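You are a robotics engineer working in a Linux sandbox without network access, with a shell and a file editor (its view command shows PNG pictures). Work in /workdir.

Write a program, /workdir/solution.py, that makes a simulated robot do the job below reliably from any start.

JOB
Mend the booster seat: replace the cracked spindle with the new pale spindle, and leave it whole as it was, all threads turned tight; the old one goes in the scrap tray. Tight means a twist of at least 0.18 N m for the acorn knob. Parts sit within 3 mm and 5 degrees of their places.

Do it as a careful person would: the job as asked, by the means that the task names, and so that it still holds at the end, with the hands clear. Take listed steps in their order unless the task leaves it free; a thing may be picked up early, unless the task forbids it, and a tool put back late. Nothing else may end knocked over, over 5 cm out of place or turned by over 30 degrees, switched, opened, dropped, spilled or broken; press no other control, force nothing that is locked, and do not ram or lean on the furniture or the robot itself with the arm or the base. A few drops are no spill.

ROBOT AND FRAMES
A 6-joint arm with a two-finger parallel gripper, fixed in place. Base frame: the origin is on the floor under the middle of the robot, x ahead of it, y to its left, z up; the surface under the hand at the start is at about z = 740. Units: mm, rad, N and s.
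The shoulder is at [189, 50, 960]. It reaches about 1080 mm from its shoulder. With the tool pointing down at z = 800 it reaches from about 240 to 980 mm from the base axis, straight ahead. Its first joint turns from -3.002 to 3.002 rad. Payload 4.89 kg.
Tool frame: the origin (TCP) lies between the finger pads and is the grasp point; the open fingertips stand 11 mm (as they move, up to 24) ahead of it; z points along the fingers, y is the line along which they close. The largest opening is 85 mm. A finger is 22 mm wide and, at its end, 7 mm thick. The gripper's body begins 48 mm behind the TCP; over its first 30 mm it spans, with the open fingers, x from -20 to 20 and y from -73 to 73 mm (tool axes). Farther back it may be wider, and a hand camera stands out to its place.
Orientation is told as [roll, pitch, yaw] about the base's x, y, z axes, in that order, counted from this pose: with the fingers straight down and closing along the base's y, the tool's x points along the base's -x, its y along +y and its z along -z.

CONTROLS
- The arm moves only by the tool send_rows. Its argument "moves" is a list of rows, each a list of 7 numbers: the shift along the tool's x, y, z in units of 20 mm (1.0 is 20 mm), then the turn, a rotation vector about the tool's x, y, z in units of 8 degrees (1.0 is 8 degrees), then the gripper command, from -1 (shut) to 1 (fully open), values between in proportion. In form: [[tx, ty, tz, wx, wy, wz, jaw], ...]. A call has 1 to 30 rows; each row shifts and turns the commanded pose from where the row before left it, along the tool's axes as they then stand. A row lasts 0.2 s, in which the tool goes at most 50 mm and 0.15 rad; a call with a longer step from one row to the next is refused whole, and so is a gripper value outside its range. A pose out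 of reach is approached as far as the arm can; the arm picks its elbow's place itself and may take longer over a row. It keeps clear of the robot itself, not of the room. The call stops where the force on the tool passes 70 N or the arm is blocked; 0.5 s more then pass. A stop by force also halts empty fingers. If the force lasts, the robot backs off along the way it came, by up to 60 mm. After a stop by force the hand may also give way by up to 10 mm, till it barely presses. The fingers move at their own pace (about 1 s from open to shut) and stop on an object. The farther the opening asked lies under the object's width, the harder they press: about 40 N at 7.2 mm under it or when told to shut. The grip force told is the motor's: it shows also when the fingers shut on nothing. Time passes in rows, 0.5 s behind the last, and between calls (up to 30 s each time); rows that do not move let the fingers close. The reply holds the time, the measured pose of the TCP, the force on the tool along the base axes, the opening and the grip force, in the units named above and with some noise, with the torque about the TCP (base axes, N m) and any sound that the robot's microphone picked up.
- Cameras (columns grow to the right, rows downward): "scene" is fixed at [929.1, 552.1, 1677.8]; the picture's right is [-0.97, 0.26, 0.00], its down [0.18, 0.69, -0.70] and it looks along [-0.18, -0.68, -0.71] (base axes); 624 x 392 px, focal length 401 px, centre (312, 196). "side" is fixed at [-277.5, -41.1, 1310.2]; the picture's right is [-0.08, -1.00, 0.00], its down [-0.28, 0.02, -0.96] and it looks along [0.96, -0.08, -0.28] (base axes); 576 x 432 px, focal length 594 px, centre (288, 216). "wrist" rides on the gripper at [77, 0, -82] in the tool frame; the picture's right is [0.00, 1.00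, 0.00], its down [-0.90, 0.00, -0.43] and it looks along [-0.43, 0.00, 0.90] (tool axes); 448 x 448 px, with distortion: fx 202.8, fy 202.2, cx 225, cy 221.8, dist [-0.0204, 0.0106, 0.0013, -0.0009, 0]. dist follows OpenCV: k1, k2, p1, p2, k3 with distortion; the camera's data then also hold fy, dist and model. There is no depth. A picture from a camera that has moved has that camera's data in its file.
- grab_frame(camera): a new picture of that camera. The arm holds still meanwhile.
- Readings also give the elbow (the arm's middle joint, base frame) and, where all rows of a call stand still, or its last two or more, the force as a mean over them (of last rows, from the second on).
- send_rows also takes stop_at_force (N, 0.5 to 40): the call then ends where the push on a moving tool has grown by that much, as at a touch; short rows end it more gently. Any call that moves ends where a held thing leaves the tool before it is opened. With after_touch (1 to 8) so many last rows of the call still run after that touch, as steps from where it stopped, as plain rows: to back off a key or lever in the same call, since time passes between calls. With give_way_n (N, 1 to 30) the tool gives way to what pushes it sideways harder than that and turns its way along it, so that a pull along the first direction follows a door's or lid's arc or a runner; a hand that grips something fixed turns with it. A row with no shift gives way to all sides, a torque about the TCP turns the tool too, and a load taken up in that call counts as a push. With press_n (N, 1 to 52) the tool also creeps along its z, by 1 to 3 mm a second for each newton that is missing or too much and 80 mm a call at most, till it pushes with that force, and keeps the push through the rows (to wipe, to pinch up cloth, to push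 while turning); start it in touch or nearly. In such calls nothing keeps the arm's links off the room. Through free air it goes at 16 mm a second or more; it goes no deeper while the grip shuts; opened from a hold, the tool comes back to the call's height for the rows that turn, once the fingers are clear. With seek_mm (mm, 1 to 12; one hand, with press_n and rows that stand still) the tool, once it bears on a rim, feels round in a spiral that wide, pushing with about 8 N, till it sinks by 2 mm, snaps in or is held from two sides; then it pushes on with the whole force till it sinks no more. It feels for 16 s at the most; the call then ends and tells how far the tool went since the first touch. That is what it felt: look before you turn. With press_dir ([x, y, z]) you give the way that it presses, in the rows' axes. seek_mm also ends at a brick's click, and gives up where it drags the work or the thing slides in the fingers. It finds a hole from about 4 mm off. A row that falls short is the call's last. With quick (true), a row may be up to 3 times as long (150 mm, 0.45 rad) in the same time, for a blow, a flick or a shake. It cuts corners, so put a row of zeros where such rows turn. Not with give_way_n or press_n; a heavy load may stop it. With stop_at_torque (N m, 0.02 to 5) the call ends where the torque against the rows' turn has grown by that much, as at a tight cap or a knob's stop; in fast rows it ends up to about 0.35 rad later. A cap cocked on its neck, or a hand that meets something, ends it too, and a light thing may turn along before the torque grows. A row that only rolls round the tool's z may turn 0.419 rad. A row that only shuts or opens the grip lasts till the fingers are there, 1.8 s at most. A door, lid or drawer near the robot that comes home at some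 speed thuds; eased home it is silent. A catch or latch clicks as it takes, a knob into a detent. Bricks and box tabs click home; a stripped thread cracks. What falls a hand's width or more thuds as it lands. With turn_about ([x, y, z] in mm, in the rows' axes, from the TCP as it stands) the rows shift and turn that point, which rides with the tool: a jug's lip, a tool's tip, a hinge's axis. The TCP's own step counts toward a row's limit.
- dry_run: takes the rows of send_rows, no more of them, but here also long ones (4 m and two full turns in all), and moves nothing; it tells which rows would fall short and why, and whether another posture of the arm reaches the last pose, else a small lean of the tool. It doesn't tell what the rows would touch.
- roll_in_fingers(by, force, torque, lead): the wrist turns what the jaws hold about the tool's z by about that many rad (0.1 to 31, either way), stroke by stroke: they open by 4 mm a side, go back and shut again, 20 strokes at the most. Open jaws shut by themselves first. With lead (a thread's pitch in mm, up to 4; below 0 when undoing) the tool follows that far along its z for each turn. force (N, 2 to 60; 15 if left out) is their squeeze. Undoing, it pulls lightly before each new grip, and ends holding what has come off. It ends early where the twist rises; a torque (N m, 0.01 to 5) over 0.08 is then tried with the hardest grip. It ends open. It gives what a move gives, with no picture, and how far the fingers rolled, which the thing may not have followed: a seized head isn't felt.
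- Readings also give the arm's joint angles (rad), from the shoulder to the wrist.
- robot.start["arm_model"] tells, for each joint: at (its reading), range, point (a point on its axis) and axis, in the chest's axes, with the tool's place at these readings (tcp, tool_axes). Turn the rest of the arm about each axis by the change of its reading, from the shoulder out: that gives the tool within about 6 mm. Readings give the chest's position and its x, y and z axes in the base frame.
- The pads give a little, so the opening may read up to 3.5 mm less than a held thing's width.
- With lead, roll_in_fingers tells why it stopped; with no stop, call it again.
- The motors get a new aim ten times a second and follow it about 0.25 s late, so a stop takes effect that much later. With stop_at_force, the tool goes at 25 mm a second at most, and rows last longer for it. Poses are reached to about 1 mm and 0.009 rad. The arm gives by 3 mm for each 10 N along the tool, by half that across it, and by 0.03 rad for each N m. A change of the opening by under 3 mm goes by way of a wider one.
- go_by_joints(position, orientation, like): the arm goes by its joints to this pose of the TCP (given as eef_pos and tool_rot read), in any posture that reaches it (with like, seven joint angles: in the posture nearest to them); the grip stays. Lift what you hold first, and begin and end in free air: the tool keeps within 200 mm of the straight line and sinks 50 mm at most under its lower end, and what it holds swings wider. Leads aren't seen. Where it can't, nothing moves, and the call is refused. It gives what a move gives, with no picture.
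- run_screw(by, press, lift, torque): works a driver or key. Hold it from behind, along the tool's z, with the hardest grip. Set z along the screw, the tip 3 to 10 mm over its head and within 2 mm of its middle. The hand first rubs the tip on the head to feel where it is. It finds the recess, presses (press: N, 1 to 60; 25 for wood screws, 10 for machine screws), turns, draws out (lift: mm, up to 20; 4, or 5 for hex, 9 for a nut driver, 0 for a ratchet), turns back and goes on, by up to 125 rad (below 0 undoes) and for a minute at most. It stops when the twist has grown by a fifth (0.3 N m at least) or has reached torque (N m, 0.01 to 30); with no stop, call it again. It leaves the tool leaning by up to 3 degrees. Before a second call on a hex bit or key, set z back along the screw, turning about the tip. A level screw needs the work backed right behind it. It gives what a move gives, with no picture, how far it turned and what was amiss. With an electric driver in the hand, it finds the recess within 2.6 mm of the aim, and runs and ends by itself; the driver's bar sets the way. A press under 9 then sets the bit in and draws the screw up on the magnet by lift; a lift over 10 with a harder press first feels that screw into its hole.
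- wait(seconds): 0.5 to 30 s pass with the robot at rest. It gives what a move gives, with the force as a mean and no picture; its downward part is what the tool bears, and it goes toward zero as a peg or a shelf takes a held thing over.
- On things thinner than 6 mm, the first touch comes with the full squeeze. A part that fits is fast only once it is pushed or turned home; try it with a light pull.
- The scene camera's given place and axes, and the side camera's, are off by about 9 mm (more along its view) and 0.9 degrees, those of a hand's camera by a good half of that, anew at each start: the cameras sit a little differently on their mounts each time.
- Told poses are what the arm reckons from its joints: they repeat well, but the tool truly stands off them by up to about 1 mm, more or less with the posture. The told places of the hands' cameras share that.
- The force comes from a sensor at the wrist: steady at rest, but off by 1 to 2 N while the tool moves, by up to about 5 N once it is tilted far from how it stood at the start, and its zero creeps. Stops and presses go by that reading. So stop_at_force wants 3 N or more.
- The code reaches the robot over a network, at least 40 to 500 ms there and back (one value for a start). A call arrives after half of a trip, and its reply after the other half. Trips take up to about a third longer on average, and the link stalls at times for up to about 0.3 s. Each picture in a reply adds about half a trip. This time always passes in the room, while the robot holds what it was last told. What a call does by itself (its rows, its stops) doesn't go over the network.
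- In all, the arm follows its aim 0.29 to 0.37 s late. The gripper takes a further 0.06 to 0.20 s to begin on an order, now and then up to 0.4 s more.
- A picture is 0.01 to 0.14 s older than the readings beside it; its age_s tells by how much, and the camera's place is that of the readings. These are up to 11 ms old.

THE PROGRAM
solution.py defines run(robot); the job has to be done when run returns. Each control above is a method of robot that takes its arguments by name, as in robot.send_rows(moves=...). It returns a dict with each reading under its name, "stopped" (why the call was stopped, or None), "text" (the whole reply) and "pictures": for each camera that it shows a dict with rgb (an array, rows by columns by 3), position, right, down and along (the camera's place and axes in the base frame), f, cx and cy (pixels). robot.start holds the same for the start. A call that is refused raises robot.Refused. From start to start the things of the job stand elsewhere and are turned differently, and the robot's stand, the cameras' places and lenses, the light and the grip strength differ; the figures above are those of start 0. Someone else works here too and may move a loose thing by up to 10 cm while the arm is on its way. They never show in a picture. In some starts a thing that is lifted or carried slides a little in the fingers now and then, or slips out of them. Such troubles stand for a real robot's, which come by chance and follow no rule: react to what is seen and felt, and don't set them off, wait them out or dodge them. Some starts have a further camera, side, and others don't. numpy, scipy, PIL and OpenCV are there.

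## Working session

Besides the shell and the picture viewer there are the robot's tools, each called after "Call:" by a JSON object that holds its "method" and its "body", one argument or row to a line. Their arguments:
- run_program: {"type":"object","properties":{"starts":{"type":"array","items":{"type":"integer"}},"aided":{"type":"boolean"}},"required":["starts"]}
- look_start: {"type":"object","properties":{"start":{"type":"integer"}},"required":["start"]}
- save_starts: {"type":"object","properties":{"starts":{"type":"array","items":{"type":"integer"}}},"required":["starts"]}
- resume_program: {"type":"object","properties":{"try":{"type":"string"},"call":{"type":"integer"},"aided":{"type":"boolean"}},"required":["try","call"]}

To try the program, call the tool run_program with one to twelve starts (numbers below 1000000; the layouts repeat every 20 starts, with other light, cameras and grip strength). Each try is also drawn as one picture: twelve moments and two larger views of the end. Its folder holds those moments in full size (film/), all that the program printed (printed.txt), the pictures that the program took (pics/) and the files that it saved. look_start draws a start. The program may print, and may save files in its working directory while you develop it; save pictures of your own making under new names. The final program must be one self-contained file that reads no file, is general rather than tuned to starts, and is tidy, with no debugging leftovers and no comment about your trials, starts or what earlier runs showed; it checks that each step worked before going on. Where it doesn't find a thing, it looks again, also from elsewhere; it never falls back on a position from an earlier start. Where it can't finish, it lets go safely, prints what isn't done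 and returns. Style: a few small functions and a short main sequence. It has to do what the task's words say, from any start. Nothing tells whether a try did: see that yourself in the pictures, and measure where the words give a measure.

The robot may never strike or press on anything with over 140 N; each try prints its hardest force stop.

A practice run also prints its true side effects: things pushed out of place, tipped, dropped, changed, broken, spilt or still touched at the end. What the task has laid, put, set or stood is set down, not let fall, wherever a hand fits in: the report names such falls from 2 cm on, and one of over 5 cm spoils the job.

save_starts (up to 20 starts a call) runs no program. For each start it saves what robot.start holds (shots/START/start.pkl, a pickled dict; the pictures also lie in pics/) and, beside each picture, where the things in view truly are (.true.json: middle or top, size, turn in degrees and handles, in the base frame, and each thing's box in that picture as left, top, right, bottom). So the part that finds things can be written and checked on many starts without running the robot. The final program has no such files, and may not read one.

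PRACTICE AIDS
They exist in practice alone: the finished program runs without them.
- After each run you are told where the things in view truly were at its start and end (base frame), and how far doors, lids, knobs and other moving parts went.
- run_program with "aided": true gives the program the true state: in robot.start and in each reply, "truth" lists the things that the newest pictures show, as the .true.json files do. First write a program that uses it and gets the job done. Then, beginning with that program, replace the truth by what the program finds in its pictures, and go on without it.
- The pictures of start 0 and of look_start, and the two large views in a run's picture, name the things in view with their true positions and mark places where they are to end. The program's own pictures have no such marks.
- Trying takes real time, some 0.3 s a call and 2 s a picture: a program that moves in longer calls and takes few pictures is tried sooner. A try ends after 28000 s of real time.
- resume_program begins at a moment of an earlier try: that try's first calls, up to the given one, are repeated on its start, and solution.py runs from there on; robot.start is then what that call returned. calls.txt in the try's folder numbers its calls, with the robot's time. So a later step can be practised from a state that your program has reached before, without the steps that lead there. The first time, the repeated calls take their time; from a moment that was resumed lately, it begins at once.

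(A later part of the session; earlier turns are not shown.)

```bash
cd /workdir/dev; ls; wc -l prog.py; sed -n 1,420p prog.py
```

```text
__pycache__
ba.py
build.py
calls.py
claims
data
drops.sh
ed.py
ed7.py
fl.py
geo.py
go.sh
h2.py
harvest.py
lib0.py
mont.py
pic.py
prog.py
prog_v1.py
prog_v10.py
prog_v11.py
prog_v12.py
prog_v2.py
prog_v3.py
prog_v4.py
prog_v5.py
prog_v6.py
prog_v7.py
prog_v8.py
prog_v9.py
rec.py
rect.py
refit.py
shapefit.py
show.py
t1.py
t10.py
t11.py
t12.py
t13.py
t14.py
t15.py
t16.py
t17.py
t18.py
t19.py
t2.py
t20.out
t20.py
t21.py
t22.py
t23.py
t24.py
t25.py
t26.py
t3.py
t4.py
t5.py
t6.py
t7.py
t8.py
t9.py
tools.py
vision.py
1372 prog.py
"""Mend the booster seat: swap its cracked spindle for the new pale one.

Lengths are in mm and angles in degrees. Poses are 4 x 4 matrices. A part's frame has its origin under the part's
middle and z up; the seat's has it on the bench under the rail, with x along the rail and y towards the back.
"""
from collections import namedtuple
from contextlib import suppress
from itertools import product
from operator import itemgetter

import cv2
import numpy as np
from numpy.linalg import inv, norm
from scipy.ndimage import gaussian_filter1d, map_coordinates
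from scipy.spatial import cKDTree
from scipy.spatial.transform import Rotation
from scipy.special import expit

BENCH = 740.0
SEAT_TOP = 74.0
SOCKET_FLOOR = 60.0
RAIL_BOTTOM = 199.0
KNOB_BOTTOM = 229.0
STUD_LENGTH = 12.0
THREAD_LENGTH = 6.5  # also its number of turns
POSTS = (105.0, -105.0)
SOCKETS = (-63.0, -21.0, 21.0, 63.0)
SPINDLE_LENGTH = 151.0
STAND_FLOOR = 10.0
TRAY_FLOOR = 4.0

ARM_LENGTH = 818.0  # from shoulder to wrist
STROKE = 310.0  # what the wrist turns with one grip
STROKE_LEAD = STROKE / 360
MOUNT_SLACK = (5, 5, 8, 0.7, 0.7, 0.7)  # how far the hand camera may sit off its told pose
TIGHT = 0.3  # N m
TRIES = 6


class Setback(Exception):
    """A step did not work out and may be tried again."""


def require(condition, complaint):
    if not condition:
        raise Setback(complaint)


# ---------------------------------------------------------------- poses

def shift(x=0.0, y=0.0, z=0.0):
    pose = np.eye(4)
    pose[:3, 3] = x, y, z
    return pose


def turn(x=0.0, y=0.0, z=0.0):
    pose = np.eye(4)
    pose[:3, :3] = Rotation.from_rotvec([x, y, z], degrees=True).as_matrix()
    return pose


def nudge(six):
    return shift(*six[:3]) @ turn(*six[3:])


def as_six(pose):
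    return np.r_[pose[:3, 3], Rotation.from_matrix(pose[:3, :3]).as_rotvec(degrees=True)]


def apply(pose, points):
    return np.asarray(points, float) @ pose[:3, :3].T + pose[:3, 3]


def hand(x=0.0, y=0.0, z=0.0, yaw=0.0, pitch=0.0):
    """A tool pose pointing down, the camera on the -y side at yaw 0; pitch lowers the camera's side."""
    return shift(x, y, z) @ turn(z=90 + yaw) @ turn(y=180 - pitch)


def bearing(vector):
    return np.degrees(np.arctan2(vector[1], vector[0]))


def nearest_turn(angle, to):
    return to + (angle - to + 180) % 360 - 180


# ---------------------------------------------------------------- shapes
# A solid is a stack of rings (rings x points x 3) and a shape is a list of solids.

def capped(rings):
    rings = np.asarray(rings, float)
    first, last = (np.broadcast_to(ring.mean(0), ring.shape)[None] for ring in rings[[0, -1]])
    return [np.concatenate([first, rings, last])]


def lathe(profile, sides=20):
    """A turned shape, from its (height, radius) profile."""
    angle = np.arange(sides) * 2 * np.pi / sides
    return capped([np.c_[r * np.cos(angle), r * np.sin(angle), np.full(sides, z)] for z, r in profile])


def prism(plan, low, high, taper=1):
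    return capped([np.c_[np.multiply(plan, scale), np.full(len(plan), z)] for z, scale in ((low, taper), (high, 1))])


def mirrored(half):
    return half + [(-x, y) for x, y in reversed(half)]


def slab(length, width, low, high):
    return prism(mirrored([(length / 2, -width / 2), (length / 2, width / 2)]), low, high)


def moved(pose, shape):
    return [apply(pose, solid) for solid in shape]


def on_posts(shape):
    return [solid for x in POSTS for solid in moved(shift(x), shape)]


SEAT_PLAN = [(100, -187.8), (113.3, -186.3), (125.7, -179.9), (135.3, -168.1), (138.8, -150.5), (140.4, -90),
             (141.3, -60), (139.7, -35), (136, -10), (132.6, 9.5), (125.3, 22.1), (109.3, 29.6)]
POST_PROFILE = [(74, 11.3), (89, 8.4), (124, 12.3), (182, 8.1), (199, 11), (199, 6), (224, 6), (227.5, 4), (227.5, 3),
                (241, 3)]
SPINDLE_PROFILE = [(0, 3.5), (2, 5), (14, 5), (14, 7.2), (26, 5.9), (56, 8.4), (139, 4.2), (146, 4.2), (151, 1.5)]
KNOB_PROFILE = [(0, 10.5), (3, 10.8), (10, 13.1), (15, 13.8), (19.5, 13.9), (25, 12.1), (29, 9.9), (32.5, 7.1), (35, 2)]
RAIL_FACE = [(129.5, 0), (129.7, 22), (128, 27.2), (122, 30), (82.4, 30), (58.3, 43), (49.7, 46), (19.3, 49.6)]
TRAY_PLAN = [(93.5, -49.2), (98.5, -44.2), (98.5, 44.2), (93.5, 49.2)]

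SEAT = prism(mirrored(SEAT_PLAN), 50, SEAT_TOP) + on_posts(lathe(POST_PROFILE))
SPINDLE = lathe(SPINDLE_PROFILE)
KNOB = lathe(KNOB_PROFILE)
RAIL = moved(turn(x=90), prism(mirrored(RAIL_FACE), -11, 11)) + on_posts(lathe([(29.9, 6.4), (30.1, 6.4)]))
STAND = lathe([(-STAND_FLOOR, 48), (14, 48)], 12)
TRAY = prism(mirrored(TRAY_PLAN), 0, 25, (0.92, 0.82))


def turned(height, yaws, rest=np.eye(4)):
    return [shift(z=height) @ turn(z=yaw) @ rest for yaw in yaws]


def resting(shape, tilt, lean=0.0):
    """The pose of a part that rests round the origin, tipped towards y and leaning along x."""
    pose = turn(y=lean) @ turn(x=-tilt)
    points = np.concatenate([solid.reshape(-1, 3) for solid in moved(pose, shape)])
    low, high = points.min(0), points.max(0)
    return shift(*-(low + high)[:2] / 2, -low[2]) @ pose


def ways_to_rest(shape, height):
    """How a fallen part may stand, lie or lean on a support of this height."""
    if shape is RAIL:
        ways = [(tilt, lean, 4) for tilt in (0, 90) for lean in (0, 18, -18)]
    elif shape is KNOB:
        ways = [(0, 0, 360), (90, 0, 30)]
    else:
        ways = [(0, 0, 360), (15, 0, 20), (35, 0, 10), (55, 0, 8), (75, 0, 6), (93, 0, 6), (110, 0, 6)]
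    return [rest for tilt, lean, step in ways
            for rest in turned(height, range(0, 360, step), resting(shape, tilt, lean))]


def hand_shape(width):
    """A slightly generous hull of the gripper as its camera sees it, in the tool frame."""
    y, tip = width / 2, np.interp(width, [0, 30, 60, 85], [24, 23, 18.5, 11])
    pad = [(y - 0.5, tip + 1), (y - 0.5, tip - 40), (y + 10, tip - 40), (y + 10, tip + 1)]
    links = [(y - 0.5, tip - 38), (12, -58), (12, -75), (75, -75), (y * 0.4 + 60, -55), (y + 20, tip - 38)]
    finger = moved(turn(z=90) @ turn(x=90), prism(pad, -12, 12) + prism(links, -18, 18))
    return finger + moved(turn(z=180), finger) + slab(42, 80, -75, -54)


def faces(solid):
    """The four corners and the outward area vector of each face."""
    following = np.roll(solid, -1, 1)
    a, b, c, d = solid[:-1], following[:-1], following[1:], solid[1:]
    area = np.cross(c - a, d - b) / 2
    area[[0, -1]] = area[[0, -1]].mean(1, keepdims=True)
    return a, b, c, d, area


def surface(shape, count):
    """Points spread evenly over a shape, with their outward normals."""
    a, b, c, d, area = (np.concatenate([part.reshape(-1, 3) for part in parts]) for parts in zip(*map(faces, shape)))
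    total = np.cumsum(norm(area, axis=1))
    k = np.searchsorted(total, (np.arange(count) + 0.5) / count * total[-1])
    u, v = (np.arange(count) * [[0.7549], [0.5698]] % 1)[..., None]
    points = (a[k] * (1 - u) + b[k] * u) * (1 - v) + (d[k] * (1 - u) + c[k] * u) * v
    return points, area[k] / norm(area[k], axis=1, keepdims=True)


def hidden(points, eye, shape):
    """Which points lie behind the shape, seen from the eye."""
    covered = np.zeros(len(points), bool)
    for solid in shape:
        a, b, c, d = (corner.reshape(-1, 3) - eye for corner in faces(solid)[:4])
        triangles = np.concatenate([np.stack([a, b, c], 2), np.stack([a, c, d], 2)])
        weights = inv(triangles[np.linalg.det(triangles) < -1e-3]) @ (points - eye).T
        covered |= ((weights.min(1) > 0) & (weights.sum(1) > 1)).any(0)
    return covered


def outline(shape, eye, spacing):
    """Points and tangents along the silhouettes and sharp edges that face the eye, spacing radians apart."""
    starts, ends = [], []
    for solid in shape:
        a, b, _, d, area = faces(solid)
        normal = area / (norm(area, axis=2, keepdims=True) + 1e-9)
        front = (normal * (eye - a)).sum(2) > 0
        lengthwise = front != np.roll(front, 1, 1)
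        sharp = (normal[1:] * normal[:-1]).sum(2) < 0.3
        around = (front[1:] != front[:-1]) | (front[1:] & sharp)
        starts += [a[lengthwise], a[1:][around]]
        ends += [d[lengthwise], b[1:][around]]
    start = np.concatenate(starts)
    edge = np.concatenate(ends) - start
    length = norm(edge, axis=1)
    angle = length / norm(start + edge / 2 - eye, axis=1)
    total = np.cumsum(angle)
    marks = np.arange(spacing / 2, total[-1], spacing)
    k = np.searchsorted(total, marks)
    return start[k] + edge[k] * (1 - (total[k] - marks) / angle[k])[:, None], edge[k] / length[k, None]


# ---------------------------------------------------------------- pictures

def tones(rgb, floor):
    """The logarithms of red over green, of green over blue, and of green; floor tames the noise in the dark."""
    level = np.log(cv2.GaussianBlur(np.float32(rgb), (0, 0), 0.7) + floor)
    return np.dstack([level[..., 0] - level[..., 1], level[..., 1] - level[..., 2], level[..., 1]])


class View:
    """An undistorted picture. mount corrects the camera's told pose; blind is what the hand puts in its way."""

    def __init__(self, picture, mount=None, tool=None, blind=()):
        self.focal = np.array([picture["f"], picture.get("fy", picture["f"])])
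        self.centre = np.array([picture["cx"], picture["cy"]])
        self.size = np.array(picture["rgb"].shape[1::-1])
        lens = np.array([[self.focal[0], 0, self.centre[0]], [0, self.focal[1], self.centre[1]], [0, 0, 1]])
        maps = cv2.initUndistortRectifyMap(lens, np.array(picture.get("dist", [0] * 5), float), None, lens,
                                           tuple(self.size), cv2.CV_32FC1)
        self.rgb = cv2.remap(np.float32(picture["rgb"]), *maps, cv2.INTER_CUBIC,
                             borderMode=cv2.BORDER_REPLICATE).clip(0, 255)
        self.told = shift(*picture["position"])
        self.told[:3, :3] = Rotation.from_matrix(np.c_[picture["right"], picture["down"], picture["along"]]).as_matrix()
        self.mount = np.zeros(6) if mount is None else mount
        self.tool, self.blind = tool, list(blind)

    @property
    def pose(self):
        return self.told @ nudge(self.mount)

    def project(self, points, pose=None):
        local = apply(inv(self.pose if pose is None else pose), points)
        return local[..., :2] / np.maximum(local[..., 2:], 1) * self.focal + self.centre

    def colours(self, pixels):
        return np.stack([map_coordinates(self.rgb[..., k], [pixels[..., 1], pixels[..., 0]], order=1, mode="nearest")
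                         for k in range(3)], -1)

    def evidence(self, colour, known=()):
        """How well each pixel has the colour, from 0 to 1; NaN where the hand or a known shape is."""
        warm, yellow, _ = cv2.split(tones(self.rgb, 3))
        mask = np.zeros(warm.shape, np.uint8)
        for solid in self.blind + list(known):
            for quad in self.project(np.stack(faces(solid)[:4], 2)).reshape(-1, 4, 2):
                cv2.fillConvexPoly(mask, np.int32(quad.clip(-1e4, 1e4).round()), 1)
        return np.where(cv2.dilate(mask, np.ones((5, 5))), np.nan, colour(warm, yellow, self.rgb[..., 1]))

    def changes(self, before):
        """How clearly each pixel differs from an earlier view from the same place, from 0 to 1."""
        rays = (np.dstack(np.meshgrid(*map(np.arange, self.size))) - self.centre) / self.focal
        far = apply(self.pose, 400 * np.dstack([rays, np.ones(rays.shape[:2])]))
        old, new = tones(before.colours(before.project(far)), 20), tones(self.rgb, 20)
        new -= np.median(new - old, (0, 1))
        excess = np.maximum(new - cv2.dilate(old, None), cv2.erode(old, None) - new).clip(0)
        return expit((norm(excess * [2, 2, 0.7], axis=2) - 0.11) / 0.03)


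# Colours are told apart by their first two tones and by the green level.

def red(warm, yellow, bright):
    glaring = expit((warm - yellow - 0.04) / 0.02) * expit((warm - 0.12) / 0.02)
    return np.maximum(expit((warm - 0.3) / 0.03), glaring)


def grey(warm, yellow, bright):
    limit = np.minimum(0.13, cv2.GaussianBlur(yellow, (0, 0), 25) - 0.02)
    return expit((limit - yellow) / 0.025) * expit((0.12 - warm) / 0.025) * expit((225 - bright) / 8)


def ochre(warm, yellow, bright):
    around = cv2.GaussianBlur(yellow, (0, 0), 12)
    return expit((yellow - around - 0.07) / 0.025) * expit((yellow - warm - 0.07) / 0.025)


def bare_wood(warm, yellow, bright):
    wood = expit((yellow - warm - 0.03) / 0.02) * expit((yellow - 0.13) / 0.02) * expit((0.27 - warm) / 0.02)
    return np.maximum(wood, expit((bright - 225) / 5))


def plan_view(views, images, grid, height, doubt=0):
    """The mean evidence at the points of a level grid; doubt counts as so many more views that show nothing."""
    points = np.dstack([grid, np.full(grid.shape[:2], height)])
    seen = np.array([cv2.remap(np.float32(image), np.float32(view.project(points)), None, cv2.INTER_LINEAR,
                               borderValue=np.nan) for view, image in zip(views, images)])
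    count = np.isfinite(seen).sum(0) + doubt
    return np.where(count > 0, np.nansum(seen, 0) / np.maximum(count, 1), 0.3)


def level_grid(centre, cells, step):
    offsets = np.arange(-cells, cells + 1) * step
    return np.dstack(np.meshgrid(offsets, offsets, indexing="ij")) + centre[:2]


def silhouette_probes(shape, eye, margin):
    """Pairs of points just inside and just outside the shape's silhouette."""
    points, normals = surface(shape, 600)
    outside = points + margin * normals
    pairs = np.stack([points - 5 * normals, outside], 1)[~hidden(2 * outside - eye, eye, shape)]
    return pairs[::max(1, len(pairs) // 60)]


def search(shape, views, images, rests, centre, radius, step, eye=(0, 0, 1e4), doubt=0):
    """For each rest, where the shape stands out best in the images of evidence; (score, pose) pairs, the best first.

    rests are the ways it may lie, as poses at x = y = 0; each is tried everywhere within radius of centre.
    """
    probes = [np.rint(silhouette_probes(moved(rest, shape), np.array(eye), 3 * step) / [step, step, 6]).astype(int)
              for rest in rests]
    every = np.concatenate(probes).reshape(-1, 3)
    cells, border = int(radius / step), abs(every[:, :2]).max()
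    grid = level_grid(centre, cells + border, step)
    plans = {z: np.float32(plan_view(views, images, grid, 6 * z, doubt)) for z in set(every[:, 2])}

    def window(x, y, z):
        return plans[z][border + x:border + x + 2 * cells + 1, border + y:border + y + 2 * cells + 1]

    found = []
    for rest, pairs in zip(rests, probes):
        score = sum(window(*inside) - window(*outside) for inside, outside in pairs) / len(pairs)
        x, y = np.unravel_index(score.argmax(), score.shape)
        found.append((score[x, y], shift(*grid[border + x, border + y]) @ rest))
    return sorted(found, key=itemgetter(0), reverse=True)


def visible_outline(view, shape, others):
    """The outline points of a shape that the view shows, with their normals in the picture."""
    eye = view.pose[:3, 3]
    points, tangents = outline(shape, eye, 3.0 / view.focal[0])
    pixels = view.project(points)
    keep = ((pixels > 6) & (pixels < view.size - 7)).all(1)
    points, tangents, pixels = points[keep], tangents[keep], pixels[keep]
    ray = (points - eye) / norm(points - eye, axis=1, keepdims=True)
    side = np.cross(tangents, ray)
    side /= norm(side, axis=1, keepdims=True) + 1e-9
    keep = ~hidden(points - 0.7 * ray, eye, shape)
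    for margin in (-1.5, 1.5):
        keep &= ~hidden(points + margin * side - 3 * ray, eye, view.blind + list(others))
    along = view.project(points + 0.1 * tangents) - pixels
    normals = along[:, ::-1] * [1, -1] / (norm(along, axis=1, keepdims=True) + 1e-9)
    return points[keep], normals[keep]


def edge_offsets(view, pixels, normals, reach):
    """The distance along each normal to the likeliest colour edge, and that edge's contrast."""
    steps = np.arange(-reach - 2, reach + 2.1, 0.5)
    line = pixels[:, None] + steps[:, None] * normals[:, None]
    across = normals[:, None, ::-1] * [1, -1]
    colour = sum(view.colours(line + k * across) for k in (-1, 0, 1)) / 3
    slope = gaussian_filter1d(colour, 1.2, axis=1, order=1) * 2
    tint = slope - colour * ((slope * colour).sum(2) / ((colour ** 2).sum(2) + 30))[..., None]
    contrast = np.sqrt((slope ** 2).sum(2) + 8 * (tint ** 2).sum(2))
    peak = (contrast > np.roll(contrast, 1, 1)) & (contrast >= np.roll(contrast, -1, 1)) & (abs(steps) <= reach)
    best = (peak * np.sqrt(contrast) * np.exp(-(steps / reach) ** 2)).argmax(1).clip(1, len(steps) - 2)
    rows = np.arange(len(best))
    before, top, after = (contrast[rows, best + k] for k in (-1, 0, 1))
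    fine = (0.25 * (after - before) / np.maximum(2 * top - before - after, 1e-6)).clip(-0.5, 0.5)
    return steps[best] + fine, top * peak[rows, best]


def fit(shape, pose, views, slack, others=(), reaches=(6, 4, 2.5, 2), mount_slack=(0,) * 6):
    """Fit the shape's outline to the edges in the views; returns the pose and the share of the outline found.

    slack is the expected error of each of the pose's six parameters (0 holds it), and mount_slack that of the hand
    camera's mount, which is then refined in place. reaches are the pixels searched in each round.
    """
    slack = np.r_[slack, mount_slack].astype(float)
    free = np.flatnonzero(slack)
    state = np.r_[np.zeros(6), views[0].mount]

    def pixels(view, points, at):
        return view.project(apply(pose @ nudge(at[:6]), points), view.told @ nudge(at[6:]))

    def along_normals(at):
        return np.concatenate([(pixels(view, points, at) * normals).sum(1) for view, points, normals in seen])

    for reach in reaches:
        now = pose @ nudge(state[:6])
        outlines = [visible_outline(view, moved(now, shape), others) for view in views]
        seen = [(view, apply(inv(now), points), normals) for view, (points, normals) in zip(views, outlines)
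                if len(points)]
        if sum(len(points) for _, points, _ in seen) < 12:
            return pose, 0.0
        jacobian = np.stack([along_normals(state + np.eye(12)[k] / 100) - along_normals(state) for k in free], 1) * 100
        for _ in range(2):
            offset, contrast = np.concatenate(
                [edge_offsets(view, pixels(view, points, state), normals, reach) for view, points, normals in seen], 1)
            step = np.zeros(len(free))
            for _ in range(8):
                miss = offset - jacobian @ step
                weight = contrast ** 2 / (contrast ** 2 + 100) / (1 + (4 * miss / reach) ** 2) / 2
                step = np.linalg.solve(jacobian.T * weight @ jacobian + np.diag(slack[free] ** -2),
                                       jacobian.T * weight @ offset - state[free] / slack[free] ** 2)
            state[free] += step
        views[0].mount[:] = state[6:]
    distance = np.concatenate([norm(apply(now, points) - view.pose[:3, 3], axis=1) for view, points, _ in seen])
    return pose @ nudge(state[:6]), np.mean((abs(miss) < np.maximum(0.8, 120 / distance)) & (contrast > 4))
```

```bash
cd /workdir/dev; sed -n 420,900p prog.py
```

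```text
def fit_level(shape, pose, views, others, reaches=(6, 4, 2.5, 2)):
    """Fit a shape that can only slide and turn on a level support."""
    frame = shift(*pose[:3, 3])
    fitted, share = fit(moved(inv(frame) @ pose, shape), frame, views, (8, 8, 0, 0, 0, 4), others, reaches)
    return fitted @ inv(frame) @ pose, share


# ---------------------------------------------------------------- the arm

def lean_and_yaw(pose):
    """Split a tool's orientation into its lean from straight down (a rotation vector) and its yaw."""
    axis = np.cross([0, 0, -1], pose[:3, 2])
    lean = axis / (norm(axis) + 1e-9) * np.degrees(np.arctan2(norm(axis), -pose[2, 2]))
    return lean, bearing(-(turn(*-lean) @ pose)[:2, 0])


def wrist_points(pose):
    """The centres of the wrist's three joints, from the hand back, and of the shoulder."""
    centre, shoulder = apply(pose, [0, 0, -242]), np.array([60.0, 0, 960])
    out = (centre - shoulder)[:2]
    side = turn(z=bearing(out) - np.degrees(np.arcsin(min(1, 134 / norm(out)))))[:3, 1]
    back = np.cross(pose[:3, 2], side)
    second = centre - 100 * back / norm(back)
    return centre, second, second - 127 * side, shoulder


def in_reach(pose, margin=6):
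    *_, first, shoulder = wrist_points(pose)
    return norm(first - shoulder) < ARM_LENGTH - margin


def wrist_roll(pose):
    """The last joint's angle in this pose."""
    centre, second, *_ = wrist_points(pose)
    x, y, _ = (second - centre) @ pose[:3, :3]
    return bearing((x, -y))


def pulled_in(pose):
    """The pose, brought towards the robot as far as the arm's reach needs."""
    while not in_reach(pose):
        pose = shift(*-5 * pose[:2, 3] / norm(pose[:2, 3])) @ pose
    return pose


def arm_spheres(pose, opening):
    """Centres and radii of spheres that cover the hand, its camera and the wrist, with about 6 mm to spare."""
    y = opening / 2
    finger = [(0, y + 2, 12, 11), (0, y + 4, -5, 13), (0, y + 10, -28, 19), (0, 28 + y / 2, -60, 22)]
    body = [(77, 0, -90, 25), (-48, 0, -88, 28)] + [(0, 0, z, 42) for z in range(-95, -280, -30)]
    local = np.array(finger + [(x, -y, z, r) for x, y, z, r in finger] + body)
    centre, second, first, shoulder = wrist_points(pose)
    elbow = (first + shoulder) / 2 + [0, 0, np.sqrt(max(0, ARM_LENGTH ** 2 - norm(first - shoulder) ** 2)) / 2]
    cones = (centre, second, 1.3, 48, 48), (second, first, 1.25, 50, 72), (first, elbow, 0.6, 68, 60)
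    links = np.concatenate([np.linspace([*a, near], [*a + (b - a) * part, far], 6) for a, b, part, near, far in cones])
    return np.r_[apply(pose, local[:, :3]), links[:, :3]], np.r_[local[:, 3], links[:, 3]]


class Arm:
    """Moves the tool, always starting from where it is measured to be."""

    def __init__(self, robot):
        self.robot = robot
        self.reading = robot.start
        self.opening = min(85.0, self.width)

    @property
    def pose(self):
        pose = shift(*self.reading["eef_pos"])
        pose[:3, :3] = Rotation.from_euler("xyz", self.reading["tool_rot"]).as_matrix()
        return pose @ turn(y=180)

    @property
    def width(self):
        return self.reading["width"]

    @property
    def roll(self):
        """The last joint's angle."""
        return np.degrees(self.reading["joint angles"][-1])

    def send(self, steps, **options):
        """Send steps (shift and turn in the tool's axes), one a row; returns whether something stopped them."""
        rows = [[*map(float, np.divide(step, [20, 20, 20, 8, 8, 8])), self.opening / 42.5 - 1] for step in steps]
        for first in range(0, len(rows), 30):
            self.reading = self.robot.send_rows(moves=rows[first:first + 30], **options)
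            if self.reading["stopped"]:
                return True
        return False

    def steps_to(self, target):
        """Steps along the straight line to the target, turning the way that keeps the last joint in its range."""
        start = self.pose
        (lean, yaw), (end_lean, end_yaw) = lean_and_yaw(start), lean_and_yaw(target)
        base = np.degrees(self.reading["joint angles"][0])
        yaw = nearest_turn(yaw, base - self.roll)
        end_yaw = nearest_turn(end_yaw, base + bearing(target[:2, 3]) - bearing(start[:2, 3]))
        count = int(max(norm((target - start)[:3, 3]) / 40, (norm(end_lean - lean) + abs(end_yaw - yaw)) / 8)) + 1
        way = np.linspace(np.r_[start[:3, 3], lean, yaw], np.r_[target[:3, 3], end_lean, end_yaw], count + 1)
        poses = [nudge(point[:6]) @ turn(z=point[6]) @ turn(y=180) for point in way]
        return [as_six(inv(before) @ after) for before, after in zip(poses, poses[1:])]

    def move(self, target, **options):
        """Go to the target through free air."""
        require(in_reach(target, 0), "a place is out of reach")
        for _ in range(2):
            require(not self.send(self.steps_to(target) + [np.zeros(6)], **options), self.reading["stopped"])
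            if norm((target - self.pose)[:3, 3]) < 4:
                return
        raise Setback("the arm did not get to its place")

    def feel(self, target, force=4):
        """Go gently towards the target; returns whether something stopped the hand."""
        return self.send(self.steps_to(target), stop_at_force=force)

    def spin(self, angle, advance=0.0, **options):
        """Roll about the tool's z (clockwise, seen from behind), advancing along it."""
        count = int(abs(angle) / 23.5) + 1
        return self.send([np.array([0, 0, advance, 0, 0, angle]) / count] * count, **options)

    def grip(self, opening):
        self.opening = opening
        self.send([np.zeros(6)])


# ---------------------------------------------------------------- what is where

class Thing:
    """A thing's shape and pose. The pose follows its holder: the seat, the arm or nothing.

    home is a part's pose on the seat, and keeper what it may rest in on the bench. A lost thing has to be looked for;
    a fallen one may lie in any way.
    """

    def __init__(self, name, shape, colour, home=None):
        self.name, self.shape, self.colour, self.home = name, shape, colour, home
        self.holder = self.offset = self.keeper = None
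        self.lost = self.fallen = False

    @property
    def pose(self):
        return self.offset if self.holder is None else self.holder.pose @ self.offset

    @property
    def middle(self):
        return apply(self.pose, surface(self.shape, 50)[0]).mean(0)

    def put(self, pose, holder=None):
        self.holder, self.offset = holder, pose if holder is None else inv(holder.pose) @ pose
        self.lost, self.fallen = False, self.fallen and holder is None


class Bench:
    """The arm and what is known of the things on the bench."""

    def __init__(self, robot):
        self.robot, self.arm = robot, Arm(robot)
        self.setbacks = Setback, robot.Refused, ValueError, IndexError  # the last two: a picture that gives no fit
        self.mount = np.zeros(6)
        self.overviews, self.references, self.bad_spots = [], [], []
        self.seat = Thing("seat", SEAT, red)
        self.rail = Thing("rail", RAIL, red, shift(z=RAIL_BOTTOM))
        self.knobs = [Thing(f"{side} knob", KNOB, red, shift(x, 0, KNOB_BOTTOM))
                      for side, x in zip(("right", "left"), POSTS)]
        self.spindles = [Thing("spindle", SPINDLE, red, shift(x, 0, SOCKET_FLOOR)) for x in SOCKETS]
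        self.cracked = None
        self.new = Thing("new spindle", SPINDLE, ochre)
        self.stand = self.new.keeper = Thing("stand", STAND, bare_wood)
        self.tray = Thing("tray", TRAY, grey)
        parts = [self.rail] + self.knobs + self.spindles
        for part in parts:
            part.holder, part.offset = self.seat, part.home
        self.things = [self.seat, self.new, self.stand, self.tray] + parts

    @property
    def held(self):
        return next((thing for thing in self.things if thing.holder is self.arm), None)

    def assembly(self, thing):
        """The thing's shape with all that is mounted on it, in its own frame."""
        return thing.shape + [solid for part in self.things if part.holder is thing
                              for solid in moved(part.offset, part.shape)]

    def standing(self, but=None):
        """The things on the bench whose place is known, but for one thing and what is mounted on it."""
        return [thing for thing in self.things if thing.offset is not None and thing.holder is not self.arm
                and (but is None or but not in (thing, thing.holder))]

    def others(self, but=None, support=None):
        """The shapes that may hide this thing."""
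        return [solid for thing in self.standing(but) if thing is not support
                for solid in moved(thing.pose, thing.shape)]

    def obstacles(self, but=None):
        return np.concatenate([apply(thing.pose, surface(thing.shape, 1500 if thing is self.seat else 200)[0])
                               for thing in self.standing(but)])

    def facing(self, place):
        """A frame on the bench under this place, turned like the seat."""
        return shift(*place[:2], BENCH) @ turn(z=bearing(self.seat.pose[:2, 0]))

    def room(self, tools, opening, but=None):
        """For each tool pose, the room that hand and wrist have there and on the way in; -99 if it is no use."""
        tree = cKDTree(self.obstacles(but))

        def gap(pose, width):
            centres, radii = arm_spheres(pose, width)
            feasible = (in_reach(pose) and abs(wrist_roll(pose)) < 168 and norm(wrist_points(pose)[0][:2]) > 300
                        and (centres[:, 2] - radii + 6 * (radii < 20)).min() > BENCH + 3)
            return (tree.query(centres)[0] - radii).min() if feasible else -99

        back = shift(z=-60)
        return np.array([min(gap(pose, width) for pose in (tool, tool @ back, shift(z=40) @ tool @ back))
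                         for tool, width in zip(tools, np.broadcast_to(opening, len(tools)))])

    def roomiest(self, tools, opening, but=None):
        """The index of the first tool pose with ample room, else of the one with the most."""
        room = np.minimum(self.room(tools, opening, but), 20)
        note("room", but, 0, None, [], room)
        require(room.max() > -5, "there is no room for the hand")
        return room.argmax()

    def hang(self, pose):
        """How far the hand and its load reach below the TCP in this pose."""
        centres, radii = arm_spheres(pose, self.arm.opening)
        load = moved(pose @ self.held.offset, self.held.shape) if self.held else []
        return pose[2, 3] - min([(centres[:, 2] - radii).min()] + [solid[..., 2].min() for solid in load])

    def clear_height(self, start, target):
        """The height of the TCP at which hand and load pass over whatever stands near the way."""
        points = self.obstacles()
        near = cKDTree(np.linspace(start[:2, 3], target[:2, 3], 20)).query(points[:, :2])[0] < 170
        return points[near, 2].max(initial=BENCH + 50) + max(self.hang(start), self.hang(target)) + 35

    def aloft(self, pose):
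        """The pose, raised if need be over what stands near it."""
        pose = pulled_in(pose)
        return shift(z=max(0, self.clear_height(pose, pose) - pose[2, 3])) @ pose

    def travel(self, target):
        """Go to the target over the top of things, and come down gently."""
        start = self.arm.pose
        height = self.clear_height(start, target)
        for pose in (start, target):
            if pose[2, 3] < height - 5:
                self.arm.move(pulled_in(shift(z=height - pose[2, 3]) @ pose))
                self.check_hold()
        self.arm.move(target, **({"stop_at_force": 12} if target[2, 3] < height - 30 else {}))
        self.check_hold()

    def lose(self, part):
        """Count the part as fallen from its last place."""
        part.put(shift(*part.middle[:2], BENCH) @ turn(z=bearing(part.pose[:2, 0])))
        part.lost = part.fallen = True

    def check_hold(self):
        part = self.held
        if part and self.arm.width < (5 if part.shape is SPINDLE else 20):
            self.lose(part)
            raise Setback(f"the {part.name} has slipped out of the fingers")

    def look(self, pose=None):
        """A picture of the hand camera, from this pose if one is given."""
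        if pose is not None:
            self.travel(pulled_in(pose))
        picture = self.robot.grab_frame(camera="wrist")["pictures"]["wrist"]
        view = View(picture, self.mount, self.arm.pose, moved(self.arm.pose, hand_shape(self.arm.width)))
        if self.held:
            self.track_hold(self.held, view)
            view.blind += moved(self.held.pose, self.held.shape)
        return view

    def track_hold(self, part, view):
        """Follow a slide of the part along the fingers, or any slide or swing that fits clearly better.

        A spindle's slide along its own axis hardly shows, and is left to be felt.
        """
        shape, tool = moved(part.offset, part.shape), self.arm.pose
        (pose, share), (free, free_share) = (fit(shape, tool, [view], slack, reaches=(12, 6, 3, 2)) for slack in
                                             ((0, 0.5, 5, 0.4, 0, 0.4), (4, 0.5, 5, 0.4, 5, 0.4)))
        if free_share > share + 0.15 and (part.shape is not KNOB or share < 0.5):
            pose, share = free, free_share
        end_on = part.shape is SPINDLE and abs(part.offset[2, 2]) > 0.9
        slid = tool @ nudge(as_six(inv(tool) @ pose) * [1, 0, not end_on, 0, 1, 0]) @ part.offset
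        note(f"hold {free_share:.2f}", part, share, slid, [view])
        if share > 0.5:
            part.put(slid, self.arm)

    def track(self, thing, views, still=0.0):
        """Correct the pose of a thing (of the seat, if it is mounted there), unless by less than still mm.

        Returns whether the thing was near its place; if not, it counts as lost.
        """
        thing = thing.holder or thing
        pose, share = fit_level(self.assembly(thing), thing.pose, views, self.others(thing))
        note("track", thing, share, pose, views)
        thing.lost = share < (0.35 if thing is self.tray else 0.5)
        if not thing.lost and norm(as_six(inv(thing.pose) @ pose)) > still:
            thing.put(pose)
        return not thing.lost

    def sight(self, thing, *tools):
        """Look at the thing from these tool poses (None is where the hand is), and correct its pose."""
        require(self.track(thing, [self.look(tool) for tool in tools]), f"the {thing.name} is not where it was")


def note(*args):
    pass


# ---------------------------------------------------------------- looking round

def search_seat(bench, view, centre, radius, yaws, step):
    eye = view.pose[:3, 3] - [*centre[:2], 0]
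    shape = bench.assembly(bench.seat)
    return search(shape, [view], [view.evidence(red)], turned(BENCH, yaws), centre, radius, step, eye)[0]


def settle(shape, pose, views, others):
    """Fit the shape from a rough pose; if it fits poorly, also from farther along its length."""
    fits = []
    for distance in (0, -15, 15, -30, 30):
        fits.append(fit_level(shape, pose @ shift(distance), views, others, (10, 6, 3, 2)))
        if not 0.35 < fits[0][1] < 0.85:
            break
    return max(fits, key=itemgetter(1))


def find(bench, thing, views, centre, radius):
    """Search the views for an upright thing by its colour, and fit it; returns whether it was found."""
    yaw = bearing((thing if thing is bench.rail else bench.seat).pose[:2, 0])
    others = bench.others(thing, thing.keeper)
    if thing is bench.seat:
        score, pose = search_seat(bench, views[-1], centre, radius, yaw + np.arange(-42, 43, 6), 5)
    else:
        yaws = yaw + (np.arange(-88, 90, 4) if thing in (bench.rail, bench.tray) else np.zeros(1))
        rests = turned(BENCH + STAND_FLOOR * (thing is bench.new), yaws)
        images = [view.evidence(thing.colour, others) for view in views]
        score, pose = search(thing.shape, views, images, rests, centre, radius, 3)[0]
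    pose, share = settle(bench.assembly(thing), pose, views, others)
    note(f"find {score:.2f}", thing, share, pose, views)
    if score < 0.35 or share < 0.55:
        return False
    thing.put(pose)
    if thing is bench.new:
        bench.stand.put(pose)
    return True


def search_changes(bench, part, views):
    """Distinct poses, on the bench or on the seat, in which a fallen part would explain what has changed."""
    seat, pale, found, poses = bench.seat, part is bench.new, [], []
    shadows = [solid for parked in (bench.rail, *bench.knobs) if pale and parked.holder is None
               for x, y in product((-15, 15), (-15, 15)) for solid in moved(shift(x, y) @ parked.pose, parked.shape)]
    changes = [view.changes(before) for view, before in zip(views, bench.references)]
    for support, height, centre, radius in ((part.keeper, BENCH, part.middle, 300),
                                            (seat, BENCH + SEAT_TOP, apply(seat.pose, [0, -80, 0]), 130)):
        reds = np.array([view.evidence(red, bench.others(part, support) + shadows) for view in views])
        images = changes * (1 - reds if pale else reds)
        found += search(part.shape, views, images, ways_to_rest(part.shape, height), centre, radius, 4, doubt=2)
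    points = surface(part.shape, 20)[0]
    for score, pose in sorted(found, key=itemgetter(0), reverse=True):
        if score > 0.18 and all(norm(apply(pose - other, points), axis=1).max() > 20 for other in poses):
            poses.append(pose)
    return poses[:16]


def best_fits(bench, part, poses, views):
    """Fit the part freely from each of these poses; (pose, share) pairs, the best first."""
    slack = (10, 10, 10, 10 * (part.shape is not KNOB), 10, 10 * (part.shape is RAIL))
    fits = [fit(part.shape, pose, views, slack, bench.others(part, part.keeper), (8, 5, 3, 2)) for pose in poses]
    return sorted(fits, key=itemgetter(1), reverse=True)


def find_fallen(bench, part):
    """Take the survey's views again and fit the part to what is new in them; returns whether it was found.

    It may also have come down where it was then, on the seat or in its stand. The rail, whose ends look alike, is
    taken to have turned as little as possible.
    """
    bench.arm.grip(85)
    views = [bench.look(before.tool) for before in bench.references]
    home = bench.seat.pose @ part.home
    places = [shift(z=4) @ home] + [bench.stand.pose] * (part is bench.new)
    fits = best_fits(bench, part, search_changes(bench, part, views) + places, views)
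    note("changed", part, fits[0][1], fits[0][0], views)
    frame = bench.facing(apply(fits[0][0], surface(part.shape, 50)[0]).mean(0))
    views += [bench.look(bench.aloft(frame @ hand(x, -20, 170))) for x in (60, -60)]
    slid = [pose @ shift(z=z) for pose, _ in fits[:3] for z in (0, -12, 12, -24, 24, -36, 36)]
    pose, share = best_fits(bench, part, slid, views)[0]
    note("fallen", part, share, pose, views)
    if part.shape is RAIL and pose[:3, 0] @ part.pose[:3, 0] < 0:
        pose = pose @ turn(z=180)
    if share > (0.65 if part.shape is KNOB else 0.5):
        at_home = norm((pose - home)[:2, 3]) < 6 and pose[2, 2] > 0.98 and pose[2, 3] > home[2, 3] - 6
        part.put(pose, bench.seat if at_home else None)
    return not part.lost


def locate(bench, thing):
    """Look for a thing near its last place, then from other sides and farther round."""
    if thing.fallen:
        return require(find_fallen(bench, thing), f"the fallen {thing.name} was not found")
    frame, views = bench.facing(thing.pose[:3, 3]), []
    height = {bench.seat: 380, bench.new: 310, bench.tray: 320}.get(thing, 220)
    needed = 2 if thing is bench.tray else 1
    for x, y, radius in ((0, 0, 130), (120, -40, 140), (-120, -40, 200), (0, -100, 300), (0, 100, 300)):
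        views.append(bench.look(bench.aloft(frame @ hand(x, y - max(0, height - 250) * 0.9, height))))
        if len(views) >= needed and find(bench, thing, views, frame[:2, 3], radius):
            return
    thing.lost, thing.fallen = True, thing.home is not None
    raise Setback(f"the {thing.name} was not found")


def fit_with_mount(bench, views):
    """Fit the seat and the hand camera's mount together; returns the seat's pose and the share of its outline found.

    The first view alone cannot tell a shift of the one from a shift of the other, so several shifts are tried.
    """
    seat, camera, mount, fits = bench.seat, views[0].pose, bench.mount.copy(), []
    for x, y in product((0, -7, 7, -14, 14), repeat=2):
        bench.mount[:] = mount + np.r_[np.array([x, y, 0]) @ views[0].told[:3, :3], 0, 0, 0]
        pose, share = fit(bench.assembly(seat), views[0].pose @ inv(camera) @ seat.pose, views, (20, 20, 2, 0, 0, 5),
                          (), (10, 6, 4, 2.5, 2), MOUNT_SLACK)
        fits.append((pose, share, bench.mount.copy()))
        if share > 0.82:
            break
    pose, share, bench.mount[:] = max(fits, key=itemgetter(1))
    return pose, share


def measure_seat(bench):
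    """Find the seat, and from five views of it also how the hand camera sits on its mount."""
    seat, shape = bench.seat, bench.assembly(bench.seat)
    scene = View(bench.robot.grab_frame(camera="scene")["pictures"]["scene"])
    seat.put(search_seat(bench, scene, (550, 0), 700, range(0, 360, 10), 8)[1])
    bench.arm.grip(85)
    frame, yaws = seat.pose, bearing(seat.pose[:2, 0]) + np.arange(-42, 43, 6)
    for x, y in ((0, -110), (120, -140), (-120, -140), (0, -220)):
        bench.mount[:] = 0
        views = [bench.look(frame @ hand(x, y, 380))]
        pose = search_seat(bench, views[0], frame[:2, 3], 160, yaws, 5)[1]
        pose, share = fit(shape, pose, views, (20, 20, 0, 0, 0, 5), (), (14, 10, 6, 3), MOUNT_SLACK)
        note("first", seat, share, pose, views)
        if share > 0.55:
            break
    require(share > 0.55, "the seat was not found")
    seat.put(pose)
    for place in (hand(-30, -10, 320, -90), hand(0, -90, 295, 0, 35), hand(30, -10, 320, 90), hand(60, 30, 320, 145)):
        views.append(bench.look(seat.pose @ place))
    pose, share = fit_with_mount(bench, views)
    note("survey", seat, share, pose, views)
    require(share > 0.68, "the views of the seat do not agree")
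    seat.put(pose)
    return views


def crack_score(spindle, view):
    """How much paler than the rest of the spindle its palest streaks are."""
    line = [(x, 0, z) for z in range(25, 120) for x in (-1.5, 0, 1.5)]
    green = view.colours(view.project(apply(spindle.pose, line)))[:, 1]
    return np.percentile(green, 93) / np.median(green)


def find_crack(bench, view):
    """The spindle with the pale crack; where the view leaves doubt, from further ones."""
    for x in (-60, 60, 0, None):
        scores = [crack_score(spindle, view) for spindle in bench.spindles]
        note("crack", None, 0, None, [], np.round(scores, 2).tolist())
        if max(scores) > 1.3 * sorted(scores)[-2]:
            return bench.spindles[np.argmax(scores)]
        require(x is not None, "no spindle shows a crack")
        view = bench.look(bench.seat.pose @ hand(x, -80, 240, 0, 40))


def free_spot(bench, part, rests):
    """One of these rests for the held part on bare bench, beside the seat, with room for the hand."""
    seat, views, step = bench.seat, bench.overviews, 10
    grid, known = level_grid(seat.pose[:3, 3], 60, step), bench.others()
```

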